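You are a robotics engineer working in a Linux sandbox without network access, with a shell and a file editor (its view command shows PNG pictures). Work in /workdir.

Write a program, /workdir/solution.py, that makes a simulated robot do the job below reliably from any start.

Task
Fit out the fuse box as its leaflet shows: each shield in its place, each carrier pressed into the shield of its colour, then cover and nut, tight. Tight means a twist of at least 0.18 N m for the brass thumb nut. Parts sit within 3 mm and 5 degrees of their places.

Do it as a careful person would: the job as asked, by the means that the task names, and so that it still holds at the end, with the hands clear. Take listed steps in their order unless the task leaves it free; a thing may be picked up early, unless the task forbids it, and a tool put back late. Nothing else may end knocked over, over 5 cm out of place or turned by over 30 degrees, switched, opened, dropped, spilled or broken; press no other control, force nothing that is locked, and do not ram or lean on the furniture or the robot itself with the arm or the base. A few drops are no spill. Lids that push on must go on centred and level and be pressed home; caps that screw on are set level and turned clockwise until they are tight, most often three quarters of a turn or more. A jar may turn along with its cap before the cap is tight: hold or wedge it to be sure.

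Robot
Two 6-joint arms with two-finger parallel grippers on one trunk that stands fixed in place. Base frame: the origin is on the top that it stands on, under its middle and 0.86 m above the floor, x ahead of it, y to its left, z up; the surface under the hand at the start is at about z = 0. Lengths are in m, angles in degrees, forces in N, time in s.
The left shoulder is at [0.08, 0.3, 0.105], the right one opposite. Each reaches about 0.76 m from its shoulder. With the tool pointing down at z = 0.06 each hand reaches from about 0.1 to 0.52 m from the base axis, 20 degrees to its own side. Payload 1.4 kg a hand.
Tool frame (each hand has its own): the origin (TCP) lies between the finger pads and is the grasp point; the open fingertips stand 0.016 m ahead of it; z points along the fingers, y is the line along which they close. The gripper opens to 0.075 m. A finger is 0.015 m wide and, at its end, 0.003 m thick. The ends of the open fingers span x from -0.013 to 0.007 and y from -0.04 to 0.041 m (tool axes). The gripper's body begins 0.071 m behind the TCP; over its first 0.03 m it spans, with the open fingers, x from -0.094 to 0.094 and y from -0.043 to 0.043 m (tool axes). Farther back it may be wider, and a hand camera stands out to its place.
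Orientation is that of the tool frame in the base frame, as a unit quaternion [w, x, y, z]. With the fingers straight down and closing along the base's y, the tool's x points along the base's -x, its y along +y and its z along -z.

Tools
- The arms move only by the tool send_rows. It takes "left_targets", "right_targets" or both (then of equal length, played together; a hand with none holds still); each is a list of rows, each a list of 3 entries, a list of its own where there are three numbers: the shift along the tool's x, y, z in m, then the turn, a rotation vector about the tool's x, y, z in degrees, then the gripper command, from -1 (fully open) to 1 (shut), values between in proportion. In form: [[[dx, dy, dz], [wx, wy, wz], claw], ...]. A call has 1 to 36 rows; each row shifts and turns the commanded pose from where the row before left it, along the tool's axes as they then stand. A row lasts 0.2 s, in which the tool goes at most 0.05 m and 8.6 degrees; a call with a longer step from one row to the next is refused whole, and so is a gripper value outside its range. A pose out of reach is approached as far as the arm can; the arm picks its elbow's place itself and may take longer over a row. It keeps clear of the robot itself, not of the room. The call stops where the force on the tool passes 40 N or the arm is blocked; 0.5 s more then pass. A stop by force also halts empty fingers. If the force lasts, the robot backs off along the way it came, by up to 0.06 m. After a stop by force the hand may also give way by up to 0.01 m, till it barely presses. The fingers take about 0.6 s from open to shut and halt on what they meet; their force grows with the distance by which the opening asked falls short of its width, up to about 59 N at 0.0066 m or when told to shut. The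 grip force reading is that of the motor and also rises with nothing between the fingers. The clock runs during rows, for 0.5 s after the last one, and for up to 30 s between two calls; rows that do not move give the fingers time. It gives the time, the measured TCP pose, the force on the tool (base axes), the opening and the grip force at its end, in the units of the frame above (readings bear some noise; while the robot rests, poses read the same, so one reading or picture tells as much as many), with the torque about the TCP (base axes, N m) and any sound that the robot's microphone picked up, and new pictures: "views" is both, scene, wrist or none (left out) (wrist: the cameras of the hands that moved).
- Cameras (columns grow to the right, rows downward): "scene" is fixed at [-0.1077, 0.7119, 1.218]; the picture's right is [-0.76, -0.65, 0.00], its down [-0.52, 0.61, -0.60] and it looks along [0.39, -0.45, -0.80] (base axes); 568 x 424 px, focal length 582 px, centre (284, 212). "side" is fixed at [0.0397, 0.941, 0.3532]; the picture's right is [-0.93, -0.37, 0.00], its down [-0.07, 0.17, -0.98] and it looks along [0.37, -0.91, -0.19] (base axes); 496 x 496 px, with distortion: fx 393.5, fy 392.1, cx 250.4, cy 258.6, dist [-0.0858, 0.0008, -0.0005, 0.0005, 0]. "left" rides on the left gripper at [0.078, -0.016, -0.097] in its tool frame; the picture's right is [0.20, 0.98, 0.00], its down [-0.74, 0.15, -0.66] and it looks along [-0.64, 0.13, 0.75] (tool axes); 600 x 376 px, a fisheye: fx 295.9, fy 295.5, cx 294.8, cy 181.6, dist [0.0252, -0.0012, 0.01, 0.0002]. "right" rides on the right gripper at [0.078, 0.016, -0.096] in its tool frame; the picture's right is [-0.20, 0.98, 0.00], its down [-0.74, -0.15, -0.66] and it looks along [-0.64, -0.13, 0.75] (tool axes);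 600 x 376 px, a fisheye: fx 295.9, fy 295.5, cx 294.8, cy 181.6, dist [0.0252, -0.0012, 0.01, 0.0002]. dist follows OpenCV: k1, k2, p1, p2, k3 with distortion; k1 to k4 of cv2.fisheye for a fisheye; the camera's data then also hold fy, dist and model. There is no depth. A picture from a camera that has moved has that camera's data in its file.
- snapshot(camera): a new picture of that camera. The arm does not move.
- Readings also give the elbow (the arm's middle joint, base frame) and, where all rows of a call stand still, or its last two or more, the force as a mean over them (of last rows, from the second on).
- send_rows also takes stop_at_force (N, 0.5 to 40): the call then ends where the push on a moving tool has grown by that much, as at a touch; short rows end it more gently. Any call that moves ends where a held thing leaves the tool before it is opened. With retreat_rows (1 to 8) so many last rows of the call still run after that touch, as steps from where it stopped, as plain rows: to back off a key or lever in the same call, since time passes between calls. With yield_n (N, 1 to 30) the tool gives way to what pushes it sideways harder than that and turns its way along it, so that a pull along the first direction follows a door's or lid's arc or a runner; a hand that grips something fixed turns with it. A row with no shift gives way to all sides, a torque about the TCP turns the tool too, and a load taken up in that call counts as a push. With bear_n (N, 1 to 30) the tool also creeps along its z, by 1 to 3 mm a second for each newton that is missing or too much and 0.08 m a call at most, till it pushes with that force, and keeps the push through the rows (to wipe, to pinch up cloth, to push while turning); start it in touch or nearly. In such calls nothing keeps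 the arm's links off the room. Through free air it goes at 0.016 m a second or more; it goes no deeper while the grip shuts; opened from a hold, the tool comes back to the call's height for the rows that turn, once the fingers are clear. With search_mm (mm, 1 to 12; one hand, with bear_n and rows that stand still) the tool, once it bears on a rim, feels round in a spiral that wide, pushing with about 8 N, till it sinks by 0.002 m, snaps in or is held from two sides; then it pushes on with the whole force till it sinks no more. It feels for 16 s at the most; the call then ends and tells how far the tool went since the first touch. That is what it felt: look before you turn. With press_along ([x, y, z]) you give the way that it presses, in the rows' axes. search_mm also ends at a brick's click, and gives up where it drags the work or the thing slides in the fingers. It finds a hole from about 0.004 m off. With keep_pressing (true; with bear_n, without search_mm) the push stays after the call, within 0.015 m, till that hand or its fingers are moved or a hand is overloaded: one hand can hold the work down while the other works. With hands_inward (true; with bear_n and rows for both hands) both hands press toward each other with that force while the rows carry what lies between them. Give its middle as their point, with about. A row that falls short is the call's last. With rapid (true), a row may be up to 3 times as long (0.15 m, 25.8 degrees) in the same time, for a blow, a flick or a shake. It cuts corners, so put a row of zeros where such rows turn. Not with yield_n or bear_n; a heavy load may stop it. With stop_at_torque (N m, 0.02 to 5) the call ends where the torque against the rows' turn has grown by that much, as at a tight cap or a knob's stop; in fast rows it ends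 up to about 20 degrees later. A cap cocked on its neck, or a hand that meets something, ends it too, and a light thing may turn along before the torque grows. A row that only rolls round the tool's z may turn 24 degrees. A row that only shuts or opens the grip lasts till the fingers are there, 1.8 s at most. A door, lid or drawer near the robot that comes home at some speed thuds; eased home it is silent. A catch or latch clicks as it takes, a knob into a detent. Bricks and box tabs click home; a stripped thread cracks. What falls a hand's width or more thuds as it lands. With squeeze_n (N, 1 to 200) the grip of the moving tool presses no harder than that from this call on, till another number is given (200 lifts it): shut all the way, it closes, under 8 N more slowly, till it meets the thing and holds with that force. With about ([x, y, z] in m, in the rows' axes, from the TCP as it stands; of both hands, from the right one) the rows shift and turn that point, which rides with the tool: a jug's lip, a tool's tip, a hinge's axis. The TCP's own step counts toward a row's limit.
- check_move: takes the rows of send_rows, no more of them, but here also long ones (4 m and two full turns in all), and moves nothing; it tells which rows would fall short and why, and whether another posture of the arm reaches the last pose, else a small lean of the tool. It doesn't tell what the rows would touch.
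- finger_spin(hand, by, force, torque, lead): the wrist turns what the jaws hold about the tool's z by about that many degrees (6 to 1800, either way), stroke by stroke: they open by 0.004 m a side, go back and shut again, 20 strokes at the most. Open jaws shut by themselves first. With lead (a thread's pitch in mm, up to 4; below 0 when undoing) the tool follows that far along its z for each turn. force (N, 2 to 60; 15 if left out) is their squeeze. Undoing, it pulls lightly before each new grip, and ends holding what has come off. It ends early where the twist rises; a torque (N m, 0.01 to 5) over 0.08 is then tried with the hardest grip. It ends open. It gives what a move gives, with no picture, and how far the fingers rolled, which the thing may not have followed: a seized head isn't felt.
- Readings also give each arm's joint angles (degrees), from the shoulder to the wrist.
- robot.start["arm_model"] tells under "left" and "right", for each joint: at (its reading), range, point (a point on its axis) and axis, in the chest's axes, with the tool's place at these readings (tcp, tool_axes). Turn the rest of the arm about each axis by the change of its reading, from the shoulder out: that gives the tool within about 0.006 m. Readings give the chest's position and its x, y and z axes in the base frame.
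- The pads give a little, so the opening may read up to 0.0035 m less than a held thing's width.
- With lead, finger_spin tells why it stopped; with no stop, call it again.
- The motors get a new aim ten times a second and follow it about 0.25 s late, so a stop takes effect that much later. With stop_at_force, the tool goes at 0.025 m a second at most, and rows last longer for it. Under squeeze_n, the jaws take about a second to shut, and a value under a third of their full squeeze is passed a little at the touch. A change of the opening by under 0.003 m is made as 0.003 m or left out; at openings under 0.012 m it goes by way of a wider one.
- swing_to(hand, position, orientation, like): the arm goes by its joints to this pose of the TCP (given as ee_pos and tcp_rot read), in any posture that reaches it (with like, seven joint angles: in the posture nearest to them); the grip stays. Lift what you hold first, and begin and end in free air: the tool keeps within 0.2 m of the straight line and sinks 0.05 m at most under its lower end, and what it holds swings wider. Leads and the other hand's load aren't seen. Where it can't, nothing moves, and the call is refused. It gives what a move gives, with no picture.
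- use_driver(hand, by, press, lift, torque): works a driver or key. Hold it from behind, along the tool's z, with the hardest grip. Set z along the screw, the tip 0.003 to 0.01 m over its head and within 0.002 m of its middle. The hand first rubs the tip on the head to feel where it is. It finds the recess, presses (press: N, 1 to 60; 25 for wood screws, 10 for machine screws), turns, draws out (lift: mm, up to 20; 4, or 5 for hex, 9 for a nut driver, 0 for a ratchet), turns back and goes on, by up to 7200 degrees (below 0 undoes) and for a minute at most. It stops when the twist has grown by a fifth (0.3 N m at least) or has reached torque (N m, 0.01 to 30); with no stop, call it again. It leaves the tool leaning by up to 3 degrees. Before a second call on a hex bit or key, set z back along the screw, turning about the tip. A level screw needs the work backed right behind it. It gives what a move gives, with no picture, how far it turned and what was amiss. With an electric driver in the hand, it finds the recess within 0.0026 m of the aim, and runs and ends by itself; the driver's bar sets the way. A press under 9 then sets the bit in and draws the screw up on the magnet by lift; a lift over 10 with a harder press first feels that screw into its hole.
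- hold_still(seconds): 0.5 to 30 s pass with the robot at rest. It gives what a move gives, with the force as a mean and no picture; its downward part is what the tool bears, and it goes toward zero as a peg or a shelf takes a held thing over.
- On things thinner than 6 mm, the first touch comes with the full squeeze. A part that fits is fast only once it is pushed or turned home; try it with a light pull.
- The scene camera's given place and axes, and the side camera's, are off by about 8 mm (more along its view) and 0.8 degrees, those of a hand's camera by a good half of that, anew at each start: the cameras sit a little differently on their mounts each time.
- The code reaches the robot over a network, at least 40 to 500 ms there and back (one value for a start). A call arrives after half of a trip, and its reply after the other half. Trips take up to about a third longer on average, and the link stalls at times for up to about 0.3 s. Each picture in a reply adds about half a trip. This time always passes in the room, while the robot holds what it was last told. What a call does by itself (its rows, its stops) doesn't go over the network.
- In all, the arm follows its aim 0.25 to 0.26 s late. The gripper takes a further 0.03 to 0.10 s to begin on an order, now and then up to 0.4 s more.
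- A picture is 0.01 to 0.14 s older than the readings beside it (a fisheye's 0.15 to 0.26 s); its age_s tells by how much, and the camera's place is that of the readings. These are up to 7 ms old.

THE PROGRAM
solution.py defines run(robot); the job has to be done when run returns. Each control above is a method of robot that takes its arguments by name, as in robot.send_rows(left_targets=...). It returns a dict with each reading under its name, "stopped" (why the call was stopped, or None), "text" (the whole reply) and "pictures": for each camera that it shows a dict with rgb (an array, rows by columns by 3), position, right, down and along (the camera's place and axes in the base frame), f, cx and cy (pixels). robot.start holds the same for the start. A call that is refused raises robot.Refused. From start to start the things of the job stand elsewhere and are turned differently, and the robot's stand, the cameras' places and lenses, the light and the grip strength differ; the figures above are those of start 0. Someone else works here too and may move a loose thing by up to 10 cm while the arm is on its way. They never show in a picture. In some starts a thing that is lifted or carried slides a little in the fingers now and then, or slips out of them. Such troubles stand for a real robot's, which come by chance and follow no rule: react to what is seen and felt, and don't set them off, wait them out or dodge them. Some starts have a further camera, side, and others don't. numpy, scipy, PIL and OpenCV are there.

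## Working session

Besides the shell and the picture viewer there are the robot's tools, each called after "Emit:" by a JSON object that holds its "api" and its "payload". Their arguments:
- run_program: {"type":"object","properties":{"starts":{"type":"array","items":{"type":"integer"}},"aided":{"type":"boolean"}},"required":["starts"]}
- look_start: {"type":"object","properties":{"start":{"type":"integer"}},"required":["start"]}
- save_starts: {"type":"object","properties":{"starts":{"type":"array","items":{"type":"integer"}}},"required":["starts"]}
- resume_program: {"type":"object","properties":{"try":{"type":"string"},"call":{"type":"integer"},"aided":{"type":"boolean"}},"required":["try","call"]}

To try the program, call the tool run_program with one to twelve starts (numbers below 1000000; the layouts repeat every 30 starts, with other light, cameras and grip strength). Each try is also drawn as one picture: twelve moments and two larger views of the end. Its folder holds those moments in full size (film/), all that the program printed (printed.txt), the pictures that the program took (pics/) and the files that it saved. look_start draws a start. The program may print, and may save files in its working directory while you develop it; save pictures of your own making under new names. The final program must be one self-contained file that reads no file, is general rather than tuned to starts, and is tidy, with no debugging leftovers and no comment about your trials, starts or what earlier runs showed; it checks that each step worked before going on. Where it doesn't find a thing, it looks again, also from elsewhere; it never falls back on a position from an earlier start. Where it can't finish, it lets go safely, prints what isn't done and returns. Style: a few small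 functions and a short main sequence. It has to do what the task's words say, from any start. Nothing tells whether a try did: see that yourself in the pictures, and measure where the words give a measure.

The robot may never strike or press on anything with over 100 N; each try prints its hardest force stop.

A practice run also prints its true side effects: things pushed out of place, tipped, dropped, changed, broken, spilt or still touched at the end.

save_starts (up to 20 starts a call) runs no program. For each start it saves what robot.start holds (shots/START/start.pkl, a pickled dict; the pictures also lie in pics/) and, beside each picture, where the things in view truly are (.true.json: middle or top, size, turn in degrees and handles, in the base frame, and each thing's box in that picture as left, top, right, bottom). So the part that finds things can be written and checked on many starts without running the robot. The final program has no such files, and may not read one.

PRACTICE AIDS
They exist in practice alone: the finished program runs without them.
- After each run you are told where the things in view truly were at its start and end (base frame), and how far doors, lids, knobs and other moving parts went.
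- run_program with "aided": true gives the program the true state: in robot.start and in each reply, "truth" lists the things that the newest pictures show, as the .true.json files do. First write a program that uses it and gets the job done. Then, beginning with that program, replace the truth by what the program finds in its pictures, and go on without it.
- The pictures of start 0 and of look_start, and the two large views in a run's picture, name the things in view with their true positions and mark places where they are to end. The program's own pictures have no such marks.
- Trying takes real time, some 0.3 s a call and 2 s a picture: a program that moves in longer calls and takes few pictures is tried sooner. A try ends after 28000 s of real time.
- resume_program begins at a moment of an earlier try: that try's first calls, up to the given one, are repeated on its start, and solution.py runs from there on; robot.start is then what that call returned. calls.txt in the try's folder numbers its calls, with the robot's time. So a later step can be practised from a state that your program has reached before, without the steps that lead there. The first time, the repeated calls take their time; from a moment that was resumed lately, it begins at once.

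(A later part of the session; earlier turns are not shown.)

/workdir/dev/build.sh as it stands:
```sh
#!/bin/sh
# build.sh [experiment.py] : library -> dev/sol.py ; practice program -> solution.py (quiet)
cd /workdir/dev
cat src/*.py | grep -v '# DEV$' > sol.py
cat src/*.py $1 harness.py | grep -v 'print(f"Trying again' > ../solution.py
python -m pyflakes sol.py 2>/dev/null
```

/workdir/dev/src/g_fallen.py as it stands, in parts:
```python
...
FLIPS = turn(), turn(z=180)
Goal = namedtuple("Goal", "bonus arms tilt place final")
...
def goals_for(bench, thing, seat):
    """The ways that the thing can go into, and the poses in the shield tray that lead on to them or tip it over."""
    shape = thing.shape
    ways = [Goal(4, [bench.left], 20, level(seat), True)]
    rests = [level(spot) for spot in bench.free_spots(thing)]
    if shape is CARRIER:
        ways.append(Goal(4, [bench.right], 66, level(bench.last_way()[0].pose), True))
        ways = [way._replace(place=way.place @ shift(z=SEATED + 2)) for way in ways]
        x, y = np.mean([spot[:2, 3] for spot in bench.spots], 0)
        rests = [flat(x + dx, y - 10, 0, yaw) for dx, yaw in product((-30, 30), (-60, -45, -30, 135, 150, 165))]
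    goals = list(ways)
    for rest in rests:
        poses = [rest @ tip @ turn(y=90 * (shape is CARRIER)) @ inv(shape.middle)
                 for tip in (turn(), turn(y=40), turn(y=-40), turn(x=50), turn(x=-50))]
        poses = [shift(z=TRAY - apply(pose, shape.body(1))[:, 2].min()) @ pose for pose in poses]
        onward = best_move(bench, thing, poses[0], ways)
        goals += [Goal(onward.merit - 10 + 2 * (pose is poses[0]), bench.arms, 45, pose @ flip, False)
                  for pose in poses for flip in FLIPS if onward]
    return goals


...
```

```bash
cd /workdir/dev; cat src/a_poses.py src/b_shapes.py
```

```text
"""Fits out the fuse box: six shields, six carriers, the cover and the thumb nut.

Lengths are in mm, angles in degrees, and poses are 4 x 4 matrices. Parts are measured by fitting
their edges to the hand cameras' pictures. The left hand cannot reach the carrier tray, so the right
hand stands each carrier loosely in the last way, and the left hand takes it on from there.
"""
from collections import namedtuple
from contextlib import suppress
from copy import copy
from itertools import islice, product

import cv2
import numpy as np
from numpy.linalg import inv, norm
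from scipy.optimize import least_squares
from scipy.spatial.transform import Rotation

# The leaflet: each way's colour and its distance from the stud, left to right, label in front.
WAYS = [("red", -92), ("yellow", -60), ("white", -28), ("blue", 28), ("red", 60), ("white", 92)]
DECK = 36       # height of the base's deck
TRAY = 4        # height of a tray's floor
TIP = 16        # fingertips ahead of the tool's origin
OPEN = 75       # widest opening of the fingers
SEATED = -9     # height over the deck of a carrier's blade tips when it is home
CLIPPED = 2.5   # and when it stands on the clip of a way of its own colour
CLEAR = 100     # height at which things pass over the stud
FALLEN = 10     # slant from which on a thing counts as fallen over


class Amiss(Exception):
    """A step that went wrong and is worth another try; lost is a thing to look for first."""

    def __init__(self, message, lost=None):
        super().__init__(message)
        self.lost = lost


class Stuck(Exception):
    """A step that cannot be done."""


# ---------------------------------------------------------------- poses

def shift(x=0, y=0, z=0):
    pose = np.eye(4)
    pose[:3, 3] = x, y, z
    return pose


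def turn(x=0, y=0, z=0):
    pose = np.eye(4)
    pose[:3, :3] = cv2.Rodrigues(np.radians([x, y, z]))[0]
    return pose


def twist(step):
    return shift(*step[:3]) @ turn(*step[3:])


def between(start, end):
    """The shift and turn that lead from one pose to another, in the axes of the first."""
    step = inv(start) @ end
    return np.r_[step[:3, 3], Rotation.from_matrix(step[:3, :3]).as_rotvec(degrees=True)]


def apply(pose, points):
    return points @ pose[:3, :3].T + pose[:3, 3]


def heading(pose):
    return np.degrees(np.arctan2(pose[1, 0], pose[0, 0]))


def slant(pose):
    return np.degrees(np.arccos(min(1, pose[2, 2])))


def flat(x, y, z, yaw):
    return shift(x, y, z) @ turn(z=yaw)


def level(pose):
    return flat(*pose[:3, 3], heading(pose))


def stance(pose):
    """A thing's pose made level, unless it has fallen over."""
    return level(pose) if slant(pose) < FALLEN else pose


def apart(a, b):
    return norm(a[:2, 3] - b[:2, 3])


def pointing_down(yaw=0, tilt=0):
    """The tool's orientation; a tilt above zero lowers the camera's side."""
    return turn(z=yaw) @ turn(y=180 - tilt)


# ---------------------------------------------------------------- what the things look like

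class Shape:
    """Points on a thing's edges, boxes that may hide them, and a sketch of its top."""

    def __init__(self, name, size=(0, 0, 0), floors=(0,), sketch=None, mix=(1, 1, 1), yaws=(0,)):
        self.name, self.size = name, size       # half length, half width, height
        self.floors = floors                    # heights that it may stand at; the first is that at the start
        self.sketch, self.mix, self.yaws = sketch, mix, yaws
        self.large = size[0] > 100
        self.channels, self.clarity = [0, 1, 2], 1      # which of a view's channels show it, and how clearly
        self.edges = np.zeros((0, 12))
        self.boxes, self.middle = np.zeros((0, 2, 3)), np.eye(4)

    def point(self, at, along, across, sign=0, weight=1, radius=0):
        """Sign 1: brighter on the side that across points to; -1: darker; 0: either."""
        row = [*at, *along / norm(along), *across / norm(across), sign, weight, radius]
        self.edges = np.vstack([self.edges, row])

    def line(self, a, b, across, count, **style):
        for at in np.linspace(a, b, count + 2)[1:-1]:
            self.point(at, np.subtract(b, a), np.array(across), **style)

    def rect(self, x, y, z, dx, dy, counts, up=0, **style):
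        for k in (-1, 1):
            self.line((x - dx, y + k * dy, z), (x + dx, y + k * dy, z), (0, k, up), counts[0], **style)
            self.line((x + k * dx, y - dy, z), (x + k * dx, y + dy, z), (k, 0, up), counts[1], **style)

    def ring(self, y, z, size, count, **style):
        for angle in np.arange(count) * 2 * np.pi / count:
            out = np.array([np.cos(angle), np.sin(angle), 0])
            self.point(size * out + (0, y, z), np.cross((0, 0, 1), out), out, **style)

    def solid(self, x, y, bottom, top, dx, dy):
        self.boxes = np.vstack([self.boxes, [[[x - dx, y - dy, bottom], [x + dx, y + dy, top]]]])

    def block(self, bottom, counts, **style):
        dx, dy, top = self.size
        self.solid(0, 0, bottom, top, dx, dy)
        self.middle = shift(z=(bottom + top) / 2)
        self.rect(0, 0, bottom, dx, dy, counts, -1, **style)
        self.rect(0, 0, top, dx, dy, counts, 1, **style)
        for i, j in ((-1, -1), (-1, 1), (1, -1), (1, 1)):
            self.line((i * dx, j * dy, bottom), (i * dx, j * dy, top), (i, j, 0), counts[2], **style)

    def corners(self):
        dx, dy, top = self.size
        return np.array([(x, y, z) for x in (-dx, dx) for y in (-dy, dy) for z in (0, top)])

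    def body(self, share):
        """Points all through its block, out to that share of its size."""
        grid = np.array([*product((-1, 0, 1), (-1, -0.5, 0, 0.5, 1), (-1, 0, 1))])
        return apply(self.middle, share * grid * np.ptp(self.boxes[0], axis=0) / 2)

    def girth(self, grasp):
        """Its width between the fingers."""
        return 2 * np.round(abs(grasp[1, :2])) @ self.size[:2]

    def joined(self, part, at):
        """This shape with a part fitted at that offset."""
        x, y, z = (self.edges[:, :3] - at).T
        covered = within(x, y, *part.size[:2]) & (z < part.size[2])
        whole = copy(self)
        whole.clarity *= 0.98
        if part.large:
            whole.size, whole.sketch, whole.mix = part.size, part.sketch, part.mix
        whole.edges = np.vstack([self.edges[~covered], part.edges + np.r_[at, np.zeros(9)]])
        whole.boxes = np.vstack([self.boxes, part.boxes + at])
        return whole


def within(x, y, dx, dy):
    return (abs(x) < dx) & (abs(y) < dy)


def base_shape():
    """The origin is on the deck at the stud; x runs along the ways and the label lies at -y."""
    base = Shape("base", (131, 78, 0), [DECK], yaws=range(-130, -49, 5), sketch=lambda x, y: (
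        within(x, y + 50, 114, 15) + 0.5 * ~within(x, y + 14.5, 127, 58), within(x, y + 14.5, 138, 68)))
    base.solid(0, -14.5, -22, 0, 120.9, 50.6)
    base.rect(0, -14.5, 0, 120.8, 50.5, (40, 20), weight=0.5)
    base.rect(0, -50, 0.2, 114, 15.1, (50, 10), sign=-1)
    for k in (-1, 1):
        base.solid(0, k * 25, 0, 4, 110, 0.8)
        for rib in (12, 44, 76, 108):
            base.solid(k * rib, 0, 0, 4, 1, 24)
        for _, x in WAYS:
            base.rect(x, k * 12, 0.1, 1.6, 4.55, (1, 3), sign=1)
            base.rect(x, k * 12, 0.1, 3.7, 4.55, (2, 3), sign=-1, weight=0.6)
    base.solid(0, 0, 0, 41, 7, 7)
    base.solid(0, 0, 0, 52, 3, 3)
    base.ring(0, 52, 3, 12, weight=2)
    return base


def shield_shape():
    shield = Shape("shield", (13, 23, 12), [TRAY, 0, DECK + 2], yaws=range(-180, 0, 10), sketch=lambda x, y: (
        ~within(x, abs(y) - 12, 2.2, 5.5), within(x, y, 10.5, 20.5)))
    shield.block(0, (6, 10, 2))
    for k in (-1, 1):
        shield.rect(0, k * 12, 12, 2.15, 5.45, (2, 4), sign=1)
    return shield


def carrier_shape():
    carrier = Shape("carrier", (12, 22, 47), [TRAY + 1, DECK + SEATED, DECK + CLIPPED], yaws=range(-180, 0, 10),
                    sketch=lambda x, y: (np.hypot(x, abs(y) - 13.5) > 2.8, within(x, abs(y) - 13.5, 9.5, 6.5)))
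    carrier.block(20.6, (8, 12, 6), radius=2.3)
    for k in (-1, 1):
        carrier.ring(k * 13.5, 47, 2.7, 10)
    return carrier


def bare_carrier_shape():
    """A carrier whose blades show."""
    carrier = carrier_shape()
    for y, i, j in product((-12, 12), (-1, 1), (-1, 1)):
        carrier.line((1.2 * i, y + 4.5 * j, 2), (1.2 * i, y + 4.5 * j, 20), (i, j, 0), 4, radius=0.01)
    return carrier


def cover_shape():
    cover = Shape("cover", (114.5, 29.3, 44.5), [0, DECK], mix=(0, 0, 3), yaws=range(-180, 0, 6), sketch=lambda x, y: (
        within(x, y, 114.5, 29.5) & (np.hypot(x, y) > 4), within(x, y, 126, 41)))
    cover.block(0, (40, 12, 8))
    cover.ring(0, 44.5, 4.3, 16, sign=1, weight=2)
    return cover


def nut_shape():
    nut = Shape("nut", (12.8, 12.8, 14), [TRAY, 0, DECK, DECK + 47], mix=(0, 0, 3), sketch=lambda x, y: (
        np.hypot(x, y) < 14, (np.hypot(x, y) < 21) & (np.hypot(x, y) > 5)))
    nut.channels, nut.clarity = [0, 1, 3], 0.7
    nut.solid(0, 0, 0, 14, 11, 11)
    nut.ring(0, 14, 12.15, 28)
    nut.ring(0, 14, 3.2, 10, weight=0.5)
    return nut


def fingers_shape(opening):
    fingers = Shape("fingers")
    for k in (-1, 1):
        y = k * (opening / 2 + 0.4)
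        fingers.line((6.9, y + k * 2.8, 14), (6.9, y + k * 6.3, -6), (0, k, 0), 12, sign=1)
        fingers.line((6.9, y + k * 8.2, -14), (6.9, y + k * 19.1, -40), (0, k, 0), 12, sign=1, weight=0.5)
        fingers.line((-6.8, y, 14), (-35.5, y, -25), (-1, 0, 0), 14, sign=1)
        fingers.line((6.9, y + k * 0.7, 15), (6.9, y + k * 1.7, 15), (0, 0, 1), 2, sign=1, weight=2)
        fingers.line((6.9, y, 15), (-6.8, y, 15), (0, 0, 1), 3, sign=1)
    return fingers


FINGER = np.array([(7, 0, 16), (7, 3, 16), (-7, 0, 16), (-7, 3, 16), (7, 7, -6), (7, 20, -40),
                   (6, 25, -60), (7, 0, -60), (-51, 0, -45), (-60, 0, -60)])
PALM = np.array([*product(range(-93, 8, 20), range(-44, 45, 22), (-71, -101)), *product((-88, -68), (-50, -25, 25, 50), (-44, -58)),
                 *product((62, 78, 94), (-35, -12, 12, 35), (-81, -113))])
SHAPES = BASE, SHIELD, CARRIER, COVER, NUT = base_shape(), shield_shape(), carrier_shape(), cover_shape(), nut_shape()
NAMES = {shape: shape.name for shape in SHAPES}  # DEV
```

```bash
cd /workdir/dev; cat src/c_view.py src/e_survey.py
```

```text
# ---------------------------------------------------------------- measuring in a picture

GAMMA = 2
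Fit = namedtuple("Fit", "pose score count firmness")


def best_first(pairs):
    """The items of pairs of a merit and an item."""
    return [item for _, item in sorted(pairs, key=lambda pair: -pair[0])]


def contrast(change, sign):
    """How strong an edge is, from the change of the three colours across it."""
    return np.where(sign == 0, np.sqrt((change ** 2).mean(-1)), np.maximum(0, sign * change.mean(-1)))


def sample(picture, spots, method=cv2.INTER_LINEAR, border=cv2.BORDER_REPLICATE):
    return cv2.remap(picture, spots.astype(np.float32), None, method, borderMode=border)


def behind(boxes, points, eye, skin):
    """Which points lie behind one of the boxes, each shrunk by skin, as seen from the eye."""
    ray = (eye - points)[:, None] + 1e-9
    a = (boxes[:, 0] + skin - points[:, None]) / ray
    b = (boxes[:, 1] - skin - points[:, None]) / ray
    enter, leave = np.minimum(a, b).max(-1), np.maximum(a, b).min(-1)
    return ((leave > enter) & (leave > 0) & (enter < 1)).any(1)


class View:
    """A fisheye picture and the pose of its camera. A fourth channel, yellowness, tells brass from wood."""

    def __init__(self, picture, pose):
        self.rgb = 255 * cv2.GaussianBlur(np.float32(picture["rgb"] / 255) ** GAMMA, (0, 0), 0.6) ** (1 / GAMMA)
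        yellowness = 700 * (self.rgb[..., 1] - self.rgb[..., 2]) / (self.rgb.sum(2) + 20)
        self.channels = np.dstack([self.rgb, yellowness.clip(0, 420)])
        self.light = (self.channels / 255) ** GAMMA
        self.focal = np.array([picture["f"], picture["fy"]])
        self.centre = np.array([picture["cx"], picture["cy"]])
        self.lens = picture["dist"]
        self.pose = pose
        self.free = np.zeros(self.rgb.shape[:2], np.uint8)
        self.free[4:-4, 4:-4] = 1
        self.blockers = []

    def project(self, pose, points):
        local = apply(inv(self.pose) @ pose, points)
        off_axis = np.hypot(local[..., 0], local[..., 1]) + 1e-9
        angle = np.minimum(np.arctan2(off_axis, local[..., 2]), 1.4)
        radius = angle * np.polyval([*self.lens[::-1], 1], angle ** 2)
        return local[..., :2] * (radius / off_axis)[..., None] * self.focal + self.centre

    def mask_fingers(self):
        for pose, points in self.fingers:
            hull = cv2.convexHull(self.project(pose, points).astype(np.int32))
            cv2.fillConvexPoly(self.free, hull, 0)
            cv2.polylines(self.free, [hull], True, 0, 7)

    def in_sight(self, pose, points):
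        seen = sample(self.free, self.project(pose, points)[None], cv2.INTER_NEAREST)[0] > 0
        for shape, place in self.blockers:
            local = inv(place)
            seen &= ~behind(shape.boxes, apply(local @ pose, points), (local @ self.pose)[:3, 3], -1.2)
        return seen

    def outline(self, shape, pose):
        """The edge points in sight: their rows, pixels, normals and the pixels' change with the pose."""
        eye = (inv(pose) @ self.pose)[:3, 3]
        points = shape.edges[:, :3]
        edges = shape.edges[self.in_sight(pose, points) & ~behind(shape.boxes, points, eye, 0.4)]
        points = edges[:, :3]
        pixels = self.project(pose, points)
        slope = np.stack([self.project(pose, points + 0.01 * axis) - pixels for axis in np.eye(3)], 1) / 0.01
        normals = np.einsum("nk,nkj->nj", edges[:, 3:6], slope) @ [[0, -1], [1, 0]]
        normals /= norm(normals, axis=1)[:, None] + 1e-9
        push = np.einsum("nkj,nj->nk", slope, normals)
        across = (push * edges[:, 6:9]).sum(1)
        side = np.where(across < 0, -1, 1)[:, None]
        normals, push = normals * side, push * side
        rounding = edges[:, 11] * np.maximum(0, np.sqrt(2) * abs(across) - norm(push, axis=1))
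        change = np.hstack([push, np.radians(np.cross(points, push))])
        crisp = (edges[:, 11] == 0) | (rounding > 0)        # a rounded edge shows only as a silhouette
        return edges[crisp], (pixels - normals * rounding[:, None])[crisp], normals[crisp], change[crisp]

    def nearest_edges(self, pixels, normals, signs, reach, channels):
        """How far along each normal the likeliest edge lies, and its contrast."""
        steps = np.arange(-reach - 1, reach + 1.01, 0.5)
        light = sample(self.light, pixels[:, None] + steps[:, None] * normals[:, None], cv2.INTER_CUBIC)[..., channels]
        colours = light * 255 / GAMMA * (abs(light.mean(1, keepdims=True)) + 0.002) ** (1 / GAMMA - 1)
        strength = contrast(colours[:, 2:] - colours[:, :-2], signs[:, None])
        before, here, after, steps = strength[:, :-2], strength[:, 1:-1], strength[:, 2:], steps[2:-2]
        merit = here * ((here >= before) & (here > after)) * np.exp(-0.85 * (steps / reach) ** 2)
        best = np.arange(len(pixels)), merit.argmax(1)
        bend = np.minimum(before[best] - 2 * here[best] + after[best], -1e-6)
        nudge = np.clip(0.25 * (before[best] - after[best]) / bend, -0.25, 0.25)
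        return steps[best[1]] + nudge, here[best] * (merit[best] > 0)

    def sweep(self, shape, poses, span):
        """The poses, each shifted by up to span pixels to where it fits best, and the best of them first."""
        smooth = cv2.GaussianBlur(self.channels[..., shape.channels], (0, 0), 0.8)
        slopes = np.float32(np.dstack([cv2.Sobel(smooth, -1, 1, 0), cv2.Sobel(smooth, -1, 0, 1)]) * self.free[..., None] / 8)
        steps = np.arange(-span, span + 0.1, 1.5)
        moves = np.stack(np.meshgrid(steps, steps), -1).reshape(-1, 2)
        ranked = [(0, poses[0])]
        for pose in poses:
            edges, pixels, normals, _ = (part[::len(part) // 160 + 1] for part in self.outline(shape, pose))
            if len(edges) < 12:
                continue
            found = sample(slopes, pixels[:, None] + moves, cv2.INTER_NEAREST)
            nx, ny = normals.astype(np.float32).T[..., None, None]
            across, along = found[..., :3] * nx + found[..., 3:] * ny, found[..., :3] * ny - found[..., 3:] * nx
            strength = np.maximum(0, contrast(across, edges[:, 9:10]) - np.sqrt((along ** 2).mean(-1)))
            merit = edges[:, 10] @ (strength / (strength + 8)) / edges[:, 10].sum()
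            middle, sideways = edges[:, :3].mean(0), pose[:3, :3].T @ self.pose[:3, :2]
            slope = self.project(pose, middle + sideways.T) - self.project(pose, middle)
            ranked.append((merit.max(), pose @ shift(*sideways @ np.linalg.solve(slope.T, moves[merit.argmax()]))))
        return best_first(ranked)

    def fit(self, shape, guess, doubt, span=0, yaws=(0,)):
        """Fits the shape's edges; doubt tells how far the pose may lie from the guess on its six axes."""
        pose = self.sweep(shape, [guess @ turn(z=yaw) for yaw in yaws], span)[0] if span else guess
        prior = np.diag(1 / np.square(doubt))
        for reach in (5, 4, 3, 3, 2, 2, 2):
            edges, pixels, normals, change = self.outline(shape, pose)
            if len(edges) < 12:
                return Fit(guess, 0, 0, None)
            gaps, strength = self.nearest_edges(pixels, normals, edges[:, 9], reach, shape.channels)
            trust = weights = edges[:, 10] * strength ** 2 / (strength ** 2 + 36)
            back = between(pose, guess)
            for _ in range(4):
                firmness = change.T @ (change * weights[:, None])
                step = np.linalg.solve(firmness + prior, change.T @ (weights * gaps) + prior @ back)
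                weights = trust / (1 + ((gaps - change @ step) / (0.35 * reach)) ** 2) ** 2
            pose = pose @ twist(step)
        return Fit(pose, weights.sum() / edges[:, 10].sum() / shape.clarity, len(edges), firmness)

    def ground(self, cell):
        """The x and y of a grid over that part of the table which the camera looks at."""
        return np.meshgrid(*(self.pose[:2, 3] + 160 * self.pose[:2, 2])[:, None] + np.arange(-200, 200, cell))

    def candidates(self, shape, floor):
        """Poses on that floor where the picture, seen as from above, is like the shape's sketch."""
        cell = 3 if shape.large else 1.4
        x, y = self.ground(cell)
        pixels = self.project(np.eye(4), np.dstack([x, y, np.full_like(x, floor + shape.size[2])]))
        seen = np.float32(sample(self.free, pixels, cv2.INTER_NEAREST))
        grey = sample(self.channels[..., shape.channels] @ np.float32(shape.mix) / 3, pixels) * seen
        half = int((norm(shape.size[:2]) + 8) / cell)
        grid = np.dstack(np.meshgrid(*[cell * np.arange(-half, half + 1)] * 2, [0]))
        likeness = []
        for yaw in shape.yaws:
            sketch, area = np.float32(shape.sketch(*apply(turn(z=-yaw), grid)[..., :2].transpose(2, 0, 1)))
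            sketch = cv2.GaussianBlur(sketch, (0, 0), 0.7) * area
            pairs = (seen, area), (grey, area), (grey ** 2, area), (seen, sketch), (seen, sketch ** 2), (grey, sketch)
            count, total, squares, drawn, drawn_squares, product = (
                cv2.filter2D(a, -1, b, borderType=cv2.BORDER_CONSTANT) for a, b in pairs)
            count = np.maximum(count, 1)
            spread = (squares - total ** 2 / count + 9 * count) * (drawn_squares - drawn ** 2 / count)
            match = (product - total * drawn / count) / np.sqrt(np.maximum(spread, 1))
            likeness.append((abs(match) if shape is CARRIER else match) * np.minimum(1, count / area.sum() + 0.2))
        best, yaws = np.max(likeness, 0), np.array(shape.yaws)[np.argmax(likeness, 0)]
        peaks = np.argwhere((best == cv2.dilate(best, np.ones((15, 15)))) & (best > 0.5))
        peaks = sorted(map(tuple, peaks), key=lambda peak: -best[peak])[:12 if shape in (SHIELD, CARRIER) else 4]
        return [flat(x[peak], y[peak], floor, yaws[peak]) for peak in peaks]

    def colour(self, shape, pose):
        """The colour of a shield or carrier, from its top or, as that may glare, from the side that shows."""
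        dx, dy, top = shape.size
        eye = (inv(pose) @ self.pose)[:3, 3]
        spread = np.linspace(-0.7, 0.7, 9)
        faces = [[(x * dx, y * dy, top) for x in (-0.6, 0.6) for y in spread],
                 [(np.sign(eye[0]) * dx, y * dy, top - 5) for y in spread] if abs(eye[0]) > abs(eye[1]) else
                 [(x * dx, np.sign(eye[1]) * dy, top - 5) for x in spread]]
        for points, palest in zip(map(np.array, faces), (0.62, 0.42)):
            colours = sample(self.rgb, self.project(pose, points)[None])[0][self.in_sight(pose, points)]
            red, green, blue = np.median(colours, 0) if len(colours) else (1, 1, 1)
            if min(red, green, blue) < palest * max(red, green, blue):
                return "blue" if blue > red else "red" if green - blue < 0.35 * (red - blue) else "yellow"
        return "white"

    def shows_nut(self, pose):
        """Whether there is a brass top with a dark bore at that pose."""
        circle = np.array([(np.cos(angle), np.sin(angle), 0) for angle in np.arange(0, 6.2, 0.3)])
        top, *bore = sample(self.rgb, self.project(pose, np.multiply.outer((8, 2.2, 1), circle) + (0, 0, NUT.size[2])))
        red, green, blue = np.median(top, 0)
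        return red > green > 1.4 * blue and np.sum(bore, 2).min() < 0.27 * (red + green + blue)

# ---------------------------------------------------------------- finding the things

# Where each hand first looks from: x, y, z, yaw, tilt.
LOOKOUTS = {
    "left": [(400, 220, 130, 0, 0), (300, 190, 160, 0, 0), (225, 200, 160, -10, 0), (270, 170, 135, -90, 0),
             (300, 30, 125, -90, 10), (290, 20, 130, -20, 0), (280, 280, 135, -80, 0)],
    "right": [(370, -205, 130, 0, 0), (340, -160, 125, -80, 0), (220, -160, 125, -60, 0), (175, -190, 125, 10, 0),
              (290, -190, 120, 90, 5), (300, -90, 125, 90, 15), (260, 50, 130, 85, 22), (260, 20, 130, 45, 15),
              (270, -200, 130, 10, 0)]}
ARM_DOUBT = np.array([0.7, 1.5, 1.5, 2.5, 2.5, 2.5, 1, 1, 0.3, 0.3, 0.3])
ROUGH = (12, 12, 12, 3, 3, 6)       # how far a thing may lie from its guess, before the calibration
FINE = (5, 5, 1.5, 0.5, 0.5, 5)     # and after it

Sighting = namedtuple("Sighting", "shape colour fit")


class Thing:
    def __init__(self, shape, colour, pose):
        self.shape, self.colour, self.pose = shape, colour, pose
        self.parts = {}                         # what has been fitted to it, and in which seat
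        self.astray, self.tried = False, []     # whether it has been lost, and the tool's poses that failed to take it

    def __str__(self):
        return f"{self.colour} {self.shape.name}".strip()

    def whole(self):
        """Its shape with all its parts."""
        shape = self.shape
        for part, seat in self.parts.items():
            shape = shape.joined(part.shape, seat[:3, 3])
        return shape


def measure(view, shape, guess, doubt, span):
    """A sighting of such a thing near the guess, or None."""
    fit = view.fit(shape, guess, doubt, span, (-4, -2, 0, 2, 4))
    fit = view.fit(shape, fit.pose, doubt)
    if fit.score > 0.45 and fit.count > 0.35 * len(shape.edges) and (shape is not NUT or view.shows_nut(fit.pose)):
        return Sighting(shape, view.colour(shape, fit.pose) if shape in (SHIELD, CARRIER) else "", fit)
    return None


def sightings(view, kinds, doubt):
    """The things of these shapes and floors in a view; of two that claim the same spot, the better fit stays."""
    found = [seen for shape, floor in kinds for guess in view.candidates(shape, floor)
             if (seen := measure(view, shape, guess, doubt, 18 if shape.large else 5))]
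    spots = [view.project(seen.fit.pose, np.array([0, 0, seen.shape.size[2]])) for seen in found]
    return [seen for seen, spot in zip(found, spots) if not any(
        other.fit.score > seen.fit.score and (norm(spot - at) < 12 or seen.shape.large and seen.shape is other.shape)
        for other, at in zip(found, spots))]


def gather(records):
    """Groups the sightings by thing; each record is an arm, its joint angles, the view and a sighting."""
    groups = {}
    for arm, angles, view, seen in sorted(records, key=lambda record: -record[3].fit.score):
        relative = inv(view.pose) @ seen.fit.pose
        pose = arm.camera(angles) @ relative
        near = (thing for thing in groups if thing.shape is seen.shape
                and apart(thing.pose, pose) < (70 if seen.shape.large else 30))
        thing = next(near, Thing(seen.shape, seen.colour, flat(*pose[:2, 3], seen.shape.floors[0], heading(pose))))
        groups.setdefault(thing, []).append((arm, tuple(angles), relative, seen))
    for thing, group in groups.items():
        colours = [seen.colour for *_, seen in group]
        thing.colour = max(colours, key=lambda colour: colours.count(colour) * (1 if colour == "white" else 2))
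    return groups


def calibrate(arms, groups):
    """Solves for the arms' errors and the things' places, given that all things stand upright."""
    terms = []
    for thing, group in groups.items():
        for arm, angles, relative, seen in group:
            ray = np.r_[inv(relative)[:3, 3], 0, 0, 0]
            spread = (inv(2 * seen.fit.firmness + 1e-4 * np.eye(6)) + np.outer(ray, ray) * 0.007 ** 2
                      + np.diag([1.2, 1.2, 1.2, 0.3, 0.3, 0.3]) ** 2)
            terms.append((thing, (arm, angles), relative, inv(np.linalg.cholesky(spread))))

    def misfits(unknowns):
        errors = unknowns[:22].reshape(2, 11)
        arms[0].error, arms[1].error = errors
        for thing, (x, y, yaw) in zip(groups, unknowns[22:].reshape(-1, 3)):
            thing.pose = flat(x, y, thing.shape.floors[0], yaw)
        cameras = {(arm, angles): arm.camera(np.array(angles)) for arm, angles in {term[1] for term in terms}}
        gaps = [weight @ between(thing.pose, cameras[shot] @ relative) for thing, shot, relative, weight in terms]
        return np.r_[np.ravel([gap / (1 + gap @ gap / 8) ** 0.35 for gap in gaps]), (errors / ARM_DOUBT).ravel()]

    places = np.ravel([[*thing.pose[:2, 3], heading(thing.pose)] for thing in groups])
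    misfits(least_squares(misfits, np.r_[arms[0].error, arms[1].error, places], ftol=1e-3, max_nfev=15).x)


def is_wanted(thing, others):
    """Whether the leaflet has room for one more such thing, and none of the others stands in its place."""
    count = max(1, [colour for colour, _ in WAYS].count(thing.colour))
    return sum(str(other) == str(thing) for other in others) < count and not any(
        within(*(inv(other.pose) @ thing.pose)[:2, 3], *other.shape.size[:2]) for other in others)


def survey(arms):
    """Looks the table over with both hands, calibrates them on what they see, and returns the things."""
    shots = []
    for arm in arms:
        for x, y, z, yaw, tilt in LOOKOUTS[arm.side]:
            arm.travel(shift(x, y, z) @ pointing_down(yaw, tilt), exact=False)
            shots.append((arm, arm.shot()))
        arm.find_fingers([shot for taker, shot in shots if taker is arm])
    groups = gather([(arm, shot[1], view, seen) for arm, shot in shots for view in [arm.look(shot)]
                     for seen in sightings(view, [(shape, shape.floors[0]) for shape in SHAPES], ROUGH)])
    calibrate(arms, groups)
    groups = gather([(arm, shot[1], view, seen) for arm, shot in shots for view in [arm.look(shot)] for thing in groups
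                     if norm(thing.pose[:3, 3] - view.pose[:3, 3]) < 320
                     and (seen := measure(view, thing.shape, thing.pose, ROUGH, 6))])
    evidence = {thing: sum(seen.fit.score - 0.47 for *_, seen in group) for thing, group in groups.items()}
    things = []
    for thing in sorted(groups, key=evidence.get, reverse=True):
        if evidence[thing] > 0.25 and is_wanted(thing, things):
            things.append(thing)
        else: note('dropped', thing, thing.pose[:3, 3], '%.2f' % evidence[thing])  # DEV
    calibrate(arms, {thing: groups[thing] for thing in things})
    for thing in things: note('found', thing, thing.pose[:3, 3], '%.0f %.2f' % (heading(thing.pose), evidence[thing]))  # DEV
    return things
```

```bash
cd /workdir/dev; cat src/d_arm.py harness.py; cat t61.py; cat common.py
```

```text
# ---------------------------------------------------------------- the arms

LEANS = range(0, 45, 4)


def camera_pose(picture):
    axes = np.transpose([picture["right"], picture["down"], picture["along"]])
    return shift(*1000 * np.array(picture["position"])) @ turn(*Rotation.from_matrix(axes).as_rotvec(degrees=True))


class Arm:
    """One arm. Its methods take and give true poses, which the calibration relates to the read ones."""

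    def __init__(self, robot, side):
        self.robot, self.side = robot, side
        model, chest = robot.start["arm_model"][side], np.array(robot.start["chest position"])
        self.joints = [k for k, (low, high) in enumerate(model["range"]) if low < high]
        self.zero, self.limits, self.axes, points = (np.array(model[key])[self.joints]
                                                     for key in ("at", "range", "axis", "point"))
        self.limits += (1.5, -1.5)
        self.limits[2, 0] = 20
        self.axes /= norm(self.axes, axis=1)[:, None]
        self.points = 1000 * (points + chest)
        axes = Rotation.from_matrix(np.transpose(model["tool_axes"])).as_rotvec(degrees=True)
        self.zero_pose = shift(*1000 * (model["tcp"] + chest)) @ turn(*axes)
        self.error = np.zeros(11)       # six joint offsets, sag of shoulder and elbow, turn of the camera
        self.note(robot.start)
        self.command, self.opening = self.read, OPEN
        self.mount = inv(self.read) @ camera_pose(robot.start["pictures"][side])
        self.goal = self.pose()
        self.wait_at(370 if side == "left" else -250)
        self.load = self.grasp = self.source = None     # the thing held, its pose in the tool's frame, where it stood

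    def note(self, reply):
        position, (w, x, y, z) = reply[self.side + "_ee_pos"], reply[self.side + "_tcp_rot"]
        self.read = shift(*1000 * np.array(position)) @ turn(*Rotation.from_quat([x, y, z, w]).as_rotvec(degrees=True))
        self.angles = self.solve(self.read, np.array(reply[self.side + "_joint angles"])[self.joints])
        self.width = 1000 * reply[self.side + "_grip_width"]
        self.force = np.array(reply[self.side + "_contact_force"])
        return reply

    def chain(self, angles):
        """The tool's pose at these joint angles, and each joint's axis and place."""
        pose, axes, points = np.eye(4), [], []
        for axis, point, angle in zip(self.axes, self.points, angles - self.zero):
            axes.append(pose[:3, :3] @ axis)
            points.append(apply(pose, point))
            pose = pose @ shift(*point) @ turn(*axis * angle) @ shift(*-point)
        return pose @ self.zero_pose, np.array(axes), np.array(points)

    def solve(self, goal, angles):
        """The joint angles for a pose, whatever their limits; nan where it is too far away."""
        for _ in range(30):
            pose, axes, points = self.chain(angles)
            gap = (between(pose, goal).reshape(2, 3) @ pose[:3, :3].T).ravel()
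            if norm(gap) < 0.01:
                return angles
            change = np.hstack([np.radians(np.cross(axes, pose[:3, 3] - points)), axes]).T
            step = np.linalg.solve(change.T @ change + 1e-3 * np.eye(6), change.T @ gap)
            angles = angles + step * min(1, 20 / abs(step).max())
        return np.full(6, np.nan)

    def allows(self, angles):
        return bool(np.all((self.limits[:, 0] < angles) & (angles < self.limits[:, 1])))

    def offsets(self, angles):
        points = self.chain(angles)[2]
        levers = norm(points[3, :2] - points[1:3, :2], axis=1) / 400
        return self.error[:6] + np.r_[0, self.error[6:8] * levers, 0, 0, 0]

    def pose(self, angles=None):
        """The tool's true pose."""
        angles = self.angles if angles is None else angles
        return self.chain(angles + self.offsets(angles))[0]

    def aim(self, goal):
        """The joint readings that put the tool truly at the goal."""
        angles = self.solve(goal, self.zero)
        return angles if np.isnan(angles[0]) else angles - self.offsets(angles - self.error[:6])

    def reaches(self, *goals):
        return all(self.allows(self.aim(goal)) for goal in goals)

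    def plan(self, goals, pace):
        """The commanded pose after each row of a straight path through the goals; None if out of reach."""
        poses, angles = [self.command], self.angles
        for goal in map(self.aim, goals):
            if not self.allows(goal):
                return None
            start = poses[-1]
            step = between(start, self.chain(goal)[0])
            count = int(max(norm(step[:3]) / pace, norm(step[3:]) / 8)) + 1
            for share in np.linspace(0, 1, count + 1)[1:]:
                poses.append(start @ twist(share * step))
                angles = self.solve(poses[-1], angles)
                if not self.allows(angles):
                    return None
            poses.append(poses[-1])
        return poses

    def rows(self, poses):
        steps = [between(a, b) for a, b in zip(poses, poses[1:])]
        rows = [[(step[:3] / 1000).tolist(), step[3:].tolist(), 1 - 2 * self.opening / OPEN] for step in steps]
        return {self.side + "_targets": rows}

    def commands(self, goals):
        return [self.command] + [self.chain(self.aim(goal))[0] for goal in goals]

    def clears(self, goals):
        """Whether the hand could pass through the goals without meeting the robot itself."""
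        return self.reaches(*goals) and "fall short" not in self.robot.check_move(**self.rows(self.commands(goals)))["text"]

    def send(self, poses, **options):
        for first in range(0, len(poses) - 1, 36):
            reply = self.note(self.robot.send_rows(**self.rows(poses[first:first + 37]), **options))
            reply["stopped"] = reply["stopped"] or ("out of reach" if "out of reach" in reply["text"] else None)
            if reply["stopped"]:
                note('STOPPED', self.side, reply["stopped"][:100], self.width, self.force)  # DEV
                break
        self.command = self.read if reply["stopped"] or "bear_n" in options else poses[-1]
        if self.load and self.width < self.load.shape.girth(self.grasp) - 4:
            lost, self.load = self.load, None
            lost.pose = self.pose() @ self.grasp
            raise Amiss(f"the {lost} is no longer in the {self.side} hand", lost)
        return reply

    def renew_command(self):
        """Rows count from the commanded pose, which is known only roughly after a touch; this sets it anew."""
        x, y, z, w = Rotation.from_matrix(self.command[:3, :3]).as_quat()
        position = (self.command[:3, 3] / 1000).tolist()
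        with suppress(self.robot.Refused):
            self.note(self.robot.swing_to(hand=self.side, position=position, orientation=[w, x, y, z]))
        self.goal = self.pose()

    def follow(self, goals, **options):
        """One row to each of the goals."""
        self.goal = goals[-1]
        return self.send(self.commands(goals), **options)

    def steer(self, goal):
        """Goes on to a nearby goal, and makes up for some of what the joints' friction left of the last one."""
        step = 0.6 * between(self.pose(), self.goal) + between(self.goal, goal)
        shares = np.linspace(0, 1, int(norm(step) / 7) + 2)
        self.send([self.command @ twist(share * step) for share in shares])
        self.goal = goal
        note('      gap', (goal - self.pose())[:3, 3])  # DEV

    def slide(self, *offsets, **options):
        """One row to each of the offsets, which count from the commanded pose along the table's axes."""
        return self.send([self.command] + [shift(*offset) @ self.command for offset in offsets], **options)

    def press(self, force, rows=4, **options):
        return self.slide(*np.zeros((rows, 3)), bear_n=force, press_along=(-self.pose()[2, :3]).tolist(), **options)

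    def grip(self, opening, **options):
        self.opening = opening
        return self.send([self.command] * 3, **options)

    def rise(self, height):
        self.slide(*[(0, 0, up) for up in height * np.array([0.12, 0.3, 0.6, 1])])
        self.renew_command()

    def raised(self, pose, lean, height):
        """The pose lifted till all that hangs below is at that height, and leant outward to spare the wrist."""
        points = FINGER[:4] if self.load is None else apply(self.grasp, self.load.shape.corners())
        middle = apply(pose, points).mean(0)
        out = middle - self.points[0]
        axis = np.array([out[1], -out[0], 0]) / norm(out[:2])
        pose = shift(*middle) @ turn(*lean * axis) @ shift(*-middle) @ pose
        return shift(z=max(0, height - apply(pose, np.vstack([points, PALM]))[:, 2].min())) @ pose

    def travel(self, goal, height=CLEAR, exact=True):
        """Goes up, across at a safe height and down to the goal, or to a leant pose there if not exact."""
        middle = shift(300, 0.5 * self.points[0, 1], height) @ pointing_down()
        leans = sorted(product(LEANS, LEANS), key=lambda pair: (pair[0] != pair[1], sum(pair)))
        for detour, (first, last) in product(([], [middle]), leans):
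            path = [self.raised(self.pose(), first, height), *(self.raised(pose, last, height) for pose in (*detour, goal))]
            path += [goal] * exact
            poses = self.plan(path, 35)
            if poses is not None:
                if self.send(poses)["stopped"]:
                    raise Amiss(f"the {self.side} arm was stopped on its way")
                self.goal = path[-1]
                return
        raise Stuck(f"the {self.side} hand finds no way to {np.round(goal[:3, 3])}")

    def wait_at(self, y):
        """Sets where the hand waits while the other one works: at that y, with the arm folded up high."""
        swing = np.degrees(np.arcsin((y - self.points[0, 1]) / 185)) * self.axes[0, 2]
        self.parking = self.chain(np.array([swing, -28, 83, 79, 90, 0]))[0]

    def park(self):
        if norm(between(self.pose(), self.parking)[:3]) > 50:
            self.travel(self.parking, exact=False)

    def camera(self, angles):
        return self.pose(angles) @ shift(z=TIP) @ turn(*self.error[8:]) @ shift(z=-TIP) @ self.mount

    def shot(self):
        return self.send([self.command] * 2, views="wrist")["pictures"][self.side], self.angles

    def look(self, shot=None):
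        """A view through the hand's camera, without the gripper's own parts."""
        picture, angles = shot or self.shot()
        view = View(picture, self.camera(angles))
        view.free[-45:] = 0
        view.fingers = [(self.pose(angles), (FINGER + (0, self.width / 2, 0)) * (1, k, 1)) for k in (-1, 1)]
        if self.load is None:
            view.mask_fingers()
        return view

    def find_fingers(self, shots):
        """Corrects the camera's place on the hand from the fingers' outline in the mean of the pictures."""
        view = View({**shots[0][0], "rgb": np.mean([picture["rgb"] for picture, _ in shots], 0)}, self.mount)
        fingers, doubt = fingers_shape(self.width), (8, 8, 8, 0.4, 0.4, 0.4)
        starts = [view.sweep(fingers, [shift(*depth * self.mount[:3, 2])], 39)[0] for depth in range(-28, 29, 4)]
        best = max((view.fit(fingers, start, doubt) for start in starts), key=lambda fit: fit.score)
        self.mount = inv(view.fit(fingers, best.pose, doubt).pose) @ self.mount


# practice only: records every call of the robot
import pickle as _pickle, time as _time, traceback as _tb, io as _io, os as _os
np.set_printoptions(precision=1,suppress=True,linewidth=200)
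class Recorder:
    def __init__(s,robot):
        s._r=robot;s.start=robot.start;s.Refused=robot.Refused;s.log=[('start',{},robot.start)];s.truth={}
    def __getattr__(s,name):
        f=getattr(s._r,name)
        def call(**k):
            r=f(**k);s.log.append((name,k,r));return r
        return call
    def save(s):
        out=[]
        for name,k,r in s.log:
            r=dict(r)
            if name!='start': r['pictures']={c:{a:b for a,b in p.items() if a!='rgb'} for c,p in r.get('pictures',{}).items()}
            out.append((name,k,r))
        _pickle.dump(out,open('log.pkl','wb'))
def save_state(name,obj):
    class P(_pickle.Pickler):
        def persistent_id(s,o):
            if isinstance(o,Shape): return NAMES.get(o)
            if isinstance(o,Recorder): return 'robot'
            if isinstance(o,type) and o.__name__ in globals() and globals()[o.__name__] is o and o.__module__==Shape.__module__: return 'class '+o.__name__
    P(open(name+'.state','wb')).dump(obj);note('state',name,'after call',len(REC.log)-1)
def load_state(path,robot):
    class U(_pickle.Unpickler):
        def persistent_load(s,k):
            return robot if k=='robot' else globals()[k[6:]] if k.startswith('class ') else {n:S for S,n in NAMES.items()}[k]
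    return U(open('/workdir/runs/'+path+'.state','rb')).load()
def note(*a):
    with open('notes.txt','a') as f: print('[%d]'%(len(REC.log)-1),*a,file=f)
_main=run
def run(robot):
    global REC
    REC=rec=Recorder(robot);t=_time.time()
    try: _main(rec)
    except Exception: _tb.print_exc()
    finally: rec.save();print('calls',len(rec.log),'cpu',round(_time.process_time()),'real',round(_time.time()-t))
def show(view,S,T):
    if not hasattr(view,'dev'):
        view.dev=cv2.resize((255*(view.rgb.clip(0,255)/255.)**0.7).astype(np.uint8),None,fx=2,fy=2,interpolation=cv2.INTER_CUBIC)[...,::-1].copy();view.n=len(REC.log)-1
    for u in (view.outline(S,T)[1]+0.5)*2-0.5: cv2.circle(view.dev,tuple(np.rint(u*16).astype(int)),13,(0,255,0),-1,cv2.LINE_AA,4)
    cv2.imwrite('v%03d.jpg'%view.n,view.dev)
def true_rel(thing,anchor,seat):
    for n,k,r in REC.log[::-1]:
        t=[t for t in r.get('truth',[]) if t['name'].endswith('base')]
        if t: base=flat(t[0]['centre'][0]*1000,t[0]['centre'][1]*1000,36,t[0]['yaw'])@shift(y=13.4);break
    else: return ''
    if anchor.shape is SHIELD: seat=shift(x=min((x for _,x in WAYS),key=lambda x:apart(base@shift(x=x),anchor.pose)))
    r=[r for n,k,r in REC.log if r.get('truth')][-1]
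    c=[np.r_[between(base@seat,flat(t['centre'][0]*1000,t['centre'][1]*1000,t['foot_top_z'][0]*1000,t.get('yaw',0)))[[0,1,2,5]],t['tilt']] for t in r['truth'] if t['name'].endswith(NAMES[thing.shape]) and t['name'].startswith(thing.colour)]
    return 'TRUE %s'%min(c,key=lambda v:norm(v[:2])) if c else 'TRUE unseen'
SKIP={'stopped','text','time','pictures','truth','arm_model','chest position','chest axes'}
def sounds():
    r=REC.log[-1][2]
    return [k+': '+str(v) for k,v in r.items() if k not in SKIP and not k.startswith(('left_','right_')) and 'joints allow' not in k]
def true_of(thing,pose):
    for n,k,r in REC.log[::-1][:8]:
        c=[(norm(1000*np.array(t['centre'][:2])-pose[:2,3]),np.round(1000*np.array(t['centre'])),t['tilt']) for t in r.get('truth',[]) if t['name'].endswith(thing.shape.name) and t['name'].startswith(thing.colour)]
        if c: return 'TRUE %s tilt %s'%min(c,key=lambda v:v[0])[1:]
    return ''
from t55 import *
run='033_start219';b=load_state(run+'/shields')
thing=min((t for t in b.things if str(t)=='white carrier'),key=lambda t:t.pose[0,3])
thing.pose=flat(407.2,130.7,11.5,-20)@turn(y=90)@inv(MIDDLE);print(thing.pose[:3,3])
seat=[s for s in b.base.parts if s.colour=='white'][0].pose
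goals=goals_for(b,thing,seat);print([(round(g.bonus,1),round(heading(g.place@turn(y=-90)))) for g in goals if abs(slant(g.place)-90)<1 and abs(g.place[2,1])<.1][::2])
for arm,flip,across,pitch in product(b.arms,FLIPS,(0,90),range(0,360,6)):
    grip=MIDDLE@turn(z=across+180*(arm is b.right))@turn(y=pitch)@shift(z=2-TIP);t=thing.pose@flip@grip
    if tl(t)<40 and arm.reaches(t) and not across:
        w=51;fingers=np.linspace(FINGER[[0,1,2,3]],FINGER[[7,6,8,8]],9).reshape(-1,3)+(0,w/2,0)
        fingers,palm=apply(t,np.vstack([fingers,fingers*(1,-1,1)])),apply(t,PALM);o=b.others(thing)
        best=max([(merit(b,thing,g.place@grip,51)+g.bonus,can_work(b,arm,g.place@grip)) for g in goals if arm in g.arms and tl(g.place@grip)<g.tilt and can_work(b,arm,g.place@grip)],default=None)
        print(arm.side,'tilt %.0f yaw %.0f'%(tl(t),heading(t@pointing_down())),'%.0f %.0f %.0f'%(leeway(o,fingers),leeway(o,palm),gap(b.room,palm)),can_work(b,arm,t),best)
import sys,time,sol
from sol import *
from replay import *
NAMES={S:S.name for S in SHAPES}
np.set_printoptions(precision=1,suppress=True,linewidth=200)
def true_things(L,upto=None):
    d={}
    for _,_,r in L[:upto]:
        for x in r.get('truth',[]):
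            for S,n in NAMES.items():
                if x['name'].split()[-1]==n:
                    T=flat(x['centre'][0]*1000,x['centre'][1]*1000,S.floors[0],x['yaw'])@shift(y=13.5*(S is BASE))
                    d.setdefault((x['name'],round(x['centre'][0],2),round(x['centre'][1],2)),Thing(S,x['name'].split()[0] if S in(SHIELD,CARRIER) else '',T))
    return list(d.values())
def survey_shots(run):
    R=Replay(run);arms=[Arm(R,'left'),Arm(R,'right')];out=[]
    for arm in arms:
        shots=[]
        for n,k,r in R.L[1:]:
            if arm.side in r['pictures'] and n=='send_rows' and len(shots)<7:
                r=arm.note(with_rgb(r));shots.append((r['pictures'][arm.side],arm.angles))
        arm.m0=arm.mount;arm.find_fingers(shots);out+=[(arm,s) for s in shots]
    return R,arms,out
def load_state(path,robot=None):
    class U(pickle.Unpickler):
        def persistent_load(s,k):
            return robot if k=='robot' else getattr(sol,k[6:]) if k.startswith('class ') else {n:S for S,n in NAMES.items()}[k]
    return U(open('/workdir/runs/'+path+'.state','rb')).load()
def shots_of(run,b,first=29):
    """(call, arm, picture, reply) for each picture; the arm is updated to that call"""
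    for i,(n,k,r) in enumerate(load_log(run)):
        for a in b.arms:
            if i>=first and a.side+'_ee_pos' in r:
                if a.side in r['pictures']:
                    a.angles=a.zero;a.note(r);yield i,a,with_rgb(r)['pictures'][a.side],r
```

```bash
cd /workdir/dev; python - <<'E'
import re
p='src/g_fallen.py';s=open(p).read()
s=s.replace("""        goals += [Goal(onward.merit - 10 + 2 * (pose is poses[0]), bench.arms, 45, pose @ flip, False)
                  for pose in poses for flip in FLIPS if onward]
""","""        bonus = max(onward.merit - 10, -5) if onward else -6
        goals += [Goal(bonus + 2 * (pose is poses[0]), bench.arms, 45, pose @ flip, False)
                  for pose in poses for flip in FLIPS]
""")
s=s.replace("for _ in range(4):\n        move = best_move","for _ in range(5):\n        move = best_move")
open(p,'w').write(s)
E
./build.sh; cat t55.py; cat t60.py
```

```text
from common import *
import drops
R={**pickle.load(open('fall3_0.pkl','rb')),**pickle.load(open('fall3_1.pkl','rb'))}
MIDDLE=CARRIER.middle
def tl(t): return slant(t@pointing_down())
def plan(b,thing,seat,label):
    log=[];S=thing.shape
    def seize(arm,car,grip): 
        log.append((arm,grip,car.pose));t=car.pose@grip
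        print('   ',arm.side,'side' if S.girth(inv(grip))<30 else 'ends','tilt %.0f yaw %.0f m %.1f'%(tl(t),heading(t@pointing_down()),merit(b,car,t,S.girth(inv(grip))+7)+8),end='')
    def set_down(arm,place):
        t=place@log[-1][1];print(' -> lay %s slant %.0f tilt %.0f m %.1f'%(place[:2,3],slant(place),tl(t),merit(b,thing,t,S.girth(inv(log[-1][1]))+7)),end='')
        thing.pose=place
        if S is SHIELD: thing.pose=flat(*place[:2,3],4,heading(place))
        elif abs(place[2,0])<0.99:
            z=place[:3,2];thing.pose=flat(*(place@MIDDLE)[:2,3],16,np.degrees(np.arctan2(z[1],z[0])))@turn(y=90)@inv(MIDDLE)
    b.seize,b.set_down=seize,set_down;sol.find_astray=lambda *a:None
    print(label,(thing.pose@S.middle)[:3,3],end='');t0=time.time();thing.tried=[]
    try:
        pick_up(b,thing,seat);arm,grip,_=log[-1];t=(seat if arm.side=='left' else b.last_way()[0].pose)@shift(z=-7*(S is CARRIER))@grip
        print(' -> way tilt %.0f m %.1f'%(tl(t),merit(b,thing,t,51)),'%.0fs'%(time.time()-t0),flush=True)
    except Stuck as e: print(' STUCK',flush=True)
if __name__=='__main__':
  for c in drops.TOPPLED[int(sys.argv[1])::2]:
    run,n,name,at=c[:4];b=load_state(f'{run}/drop{n}')
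    thing=min((t for t in b.things if str(t)==name),key=lambda t:norm(t.pose[:3,3]-at));thing.pose=R[c[0],c[1]][0][1]
    b.room=room_boxes(load_state(c[0]+'/survey').things)
    b.things=[t for t in b.things if t is thing or t.pose[2,3]<80]
    seat=[s for s in b.base.parts if s.shape is SHIELD and s.colour==thing.colour][0].pose
    plan(b,thing,seat,'%s %s %s %s'%(c[0][-3:],c[1],c[2][:3],c[-1]['tilt']))
from t55 import *
rng=np.random.default_rng(int(sys.argv[1]))
for run in ('031_start218','031_start215','031_start217'):
  for trial in range(5):
    b=load_state(run+'/survey');k=rng.integers(0,6);sh=[]
    for way,(colour,x) in enumerate(WAYS[:k+1]):
        s=b.claim(SHIELD,colour);sh.append(s)
        if way<k: s.pose=b.base.pose@shift(x=x);b.base.parts[s]=shift(x=x)
    while True:
        x,y=rng.uniform(120,420),rng.uniform(-120,330);kind=rng.choice(['flat','flat','edge','end'],p=[.3,.3,.3,.1])
        onb=within(*between(b.base.pose,shift(x,y))[:2]+(0,14),121,51)
        P=flat(x,y,0,rng.uniform(-180,180))@{'flat':turn(),'edge':turn(y=90),'end':turn(x=90)}[kind]@inv(SHIELD.middle)
        P=shift(z=(40 if onb else 0 if y>50 else 4)-apply(P,SHIELD.body(1))[:,2].min())@P
        if leeway(b.others(s),apply(P,SHIELD.body(1)))>-0.1: break
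    s.pose=P;plan(b,s,b.base.pose@shift(x=WAYS[k][1]),f'{run[-3:]} way{k+1} {kind} yaw {heading(P):.0f}')
```

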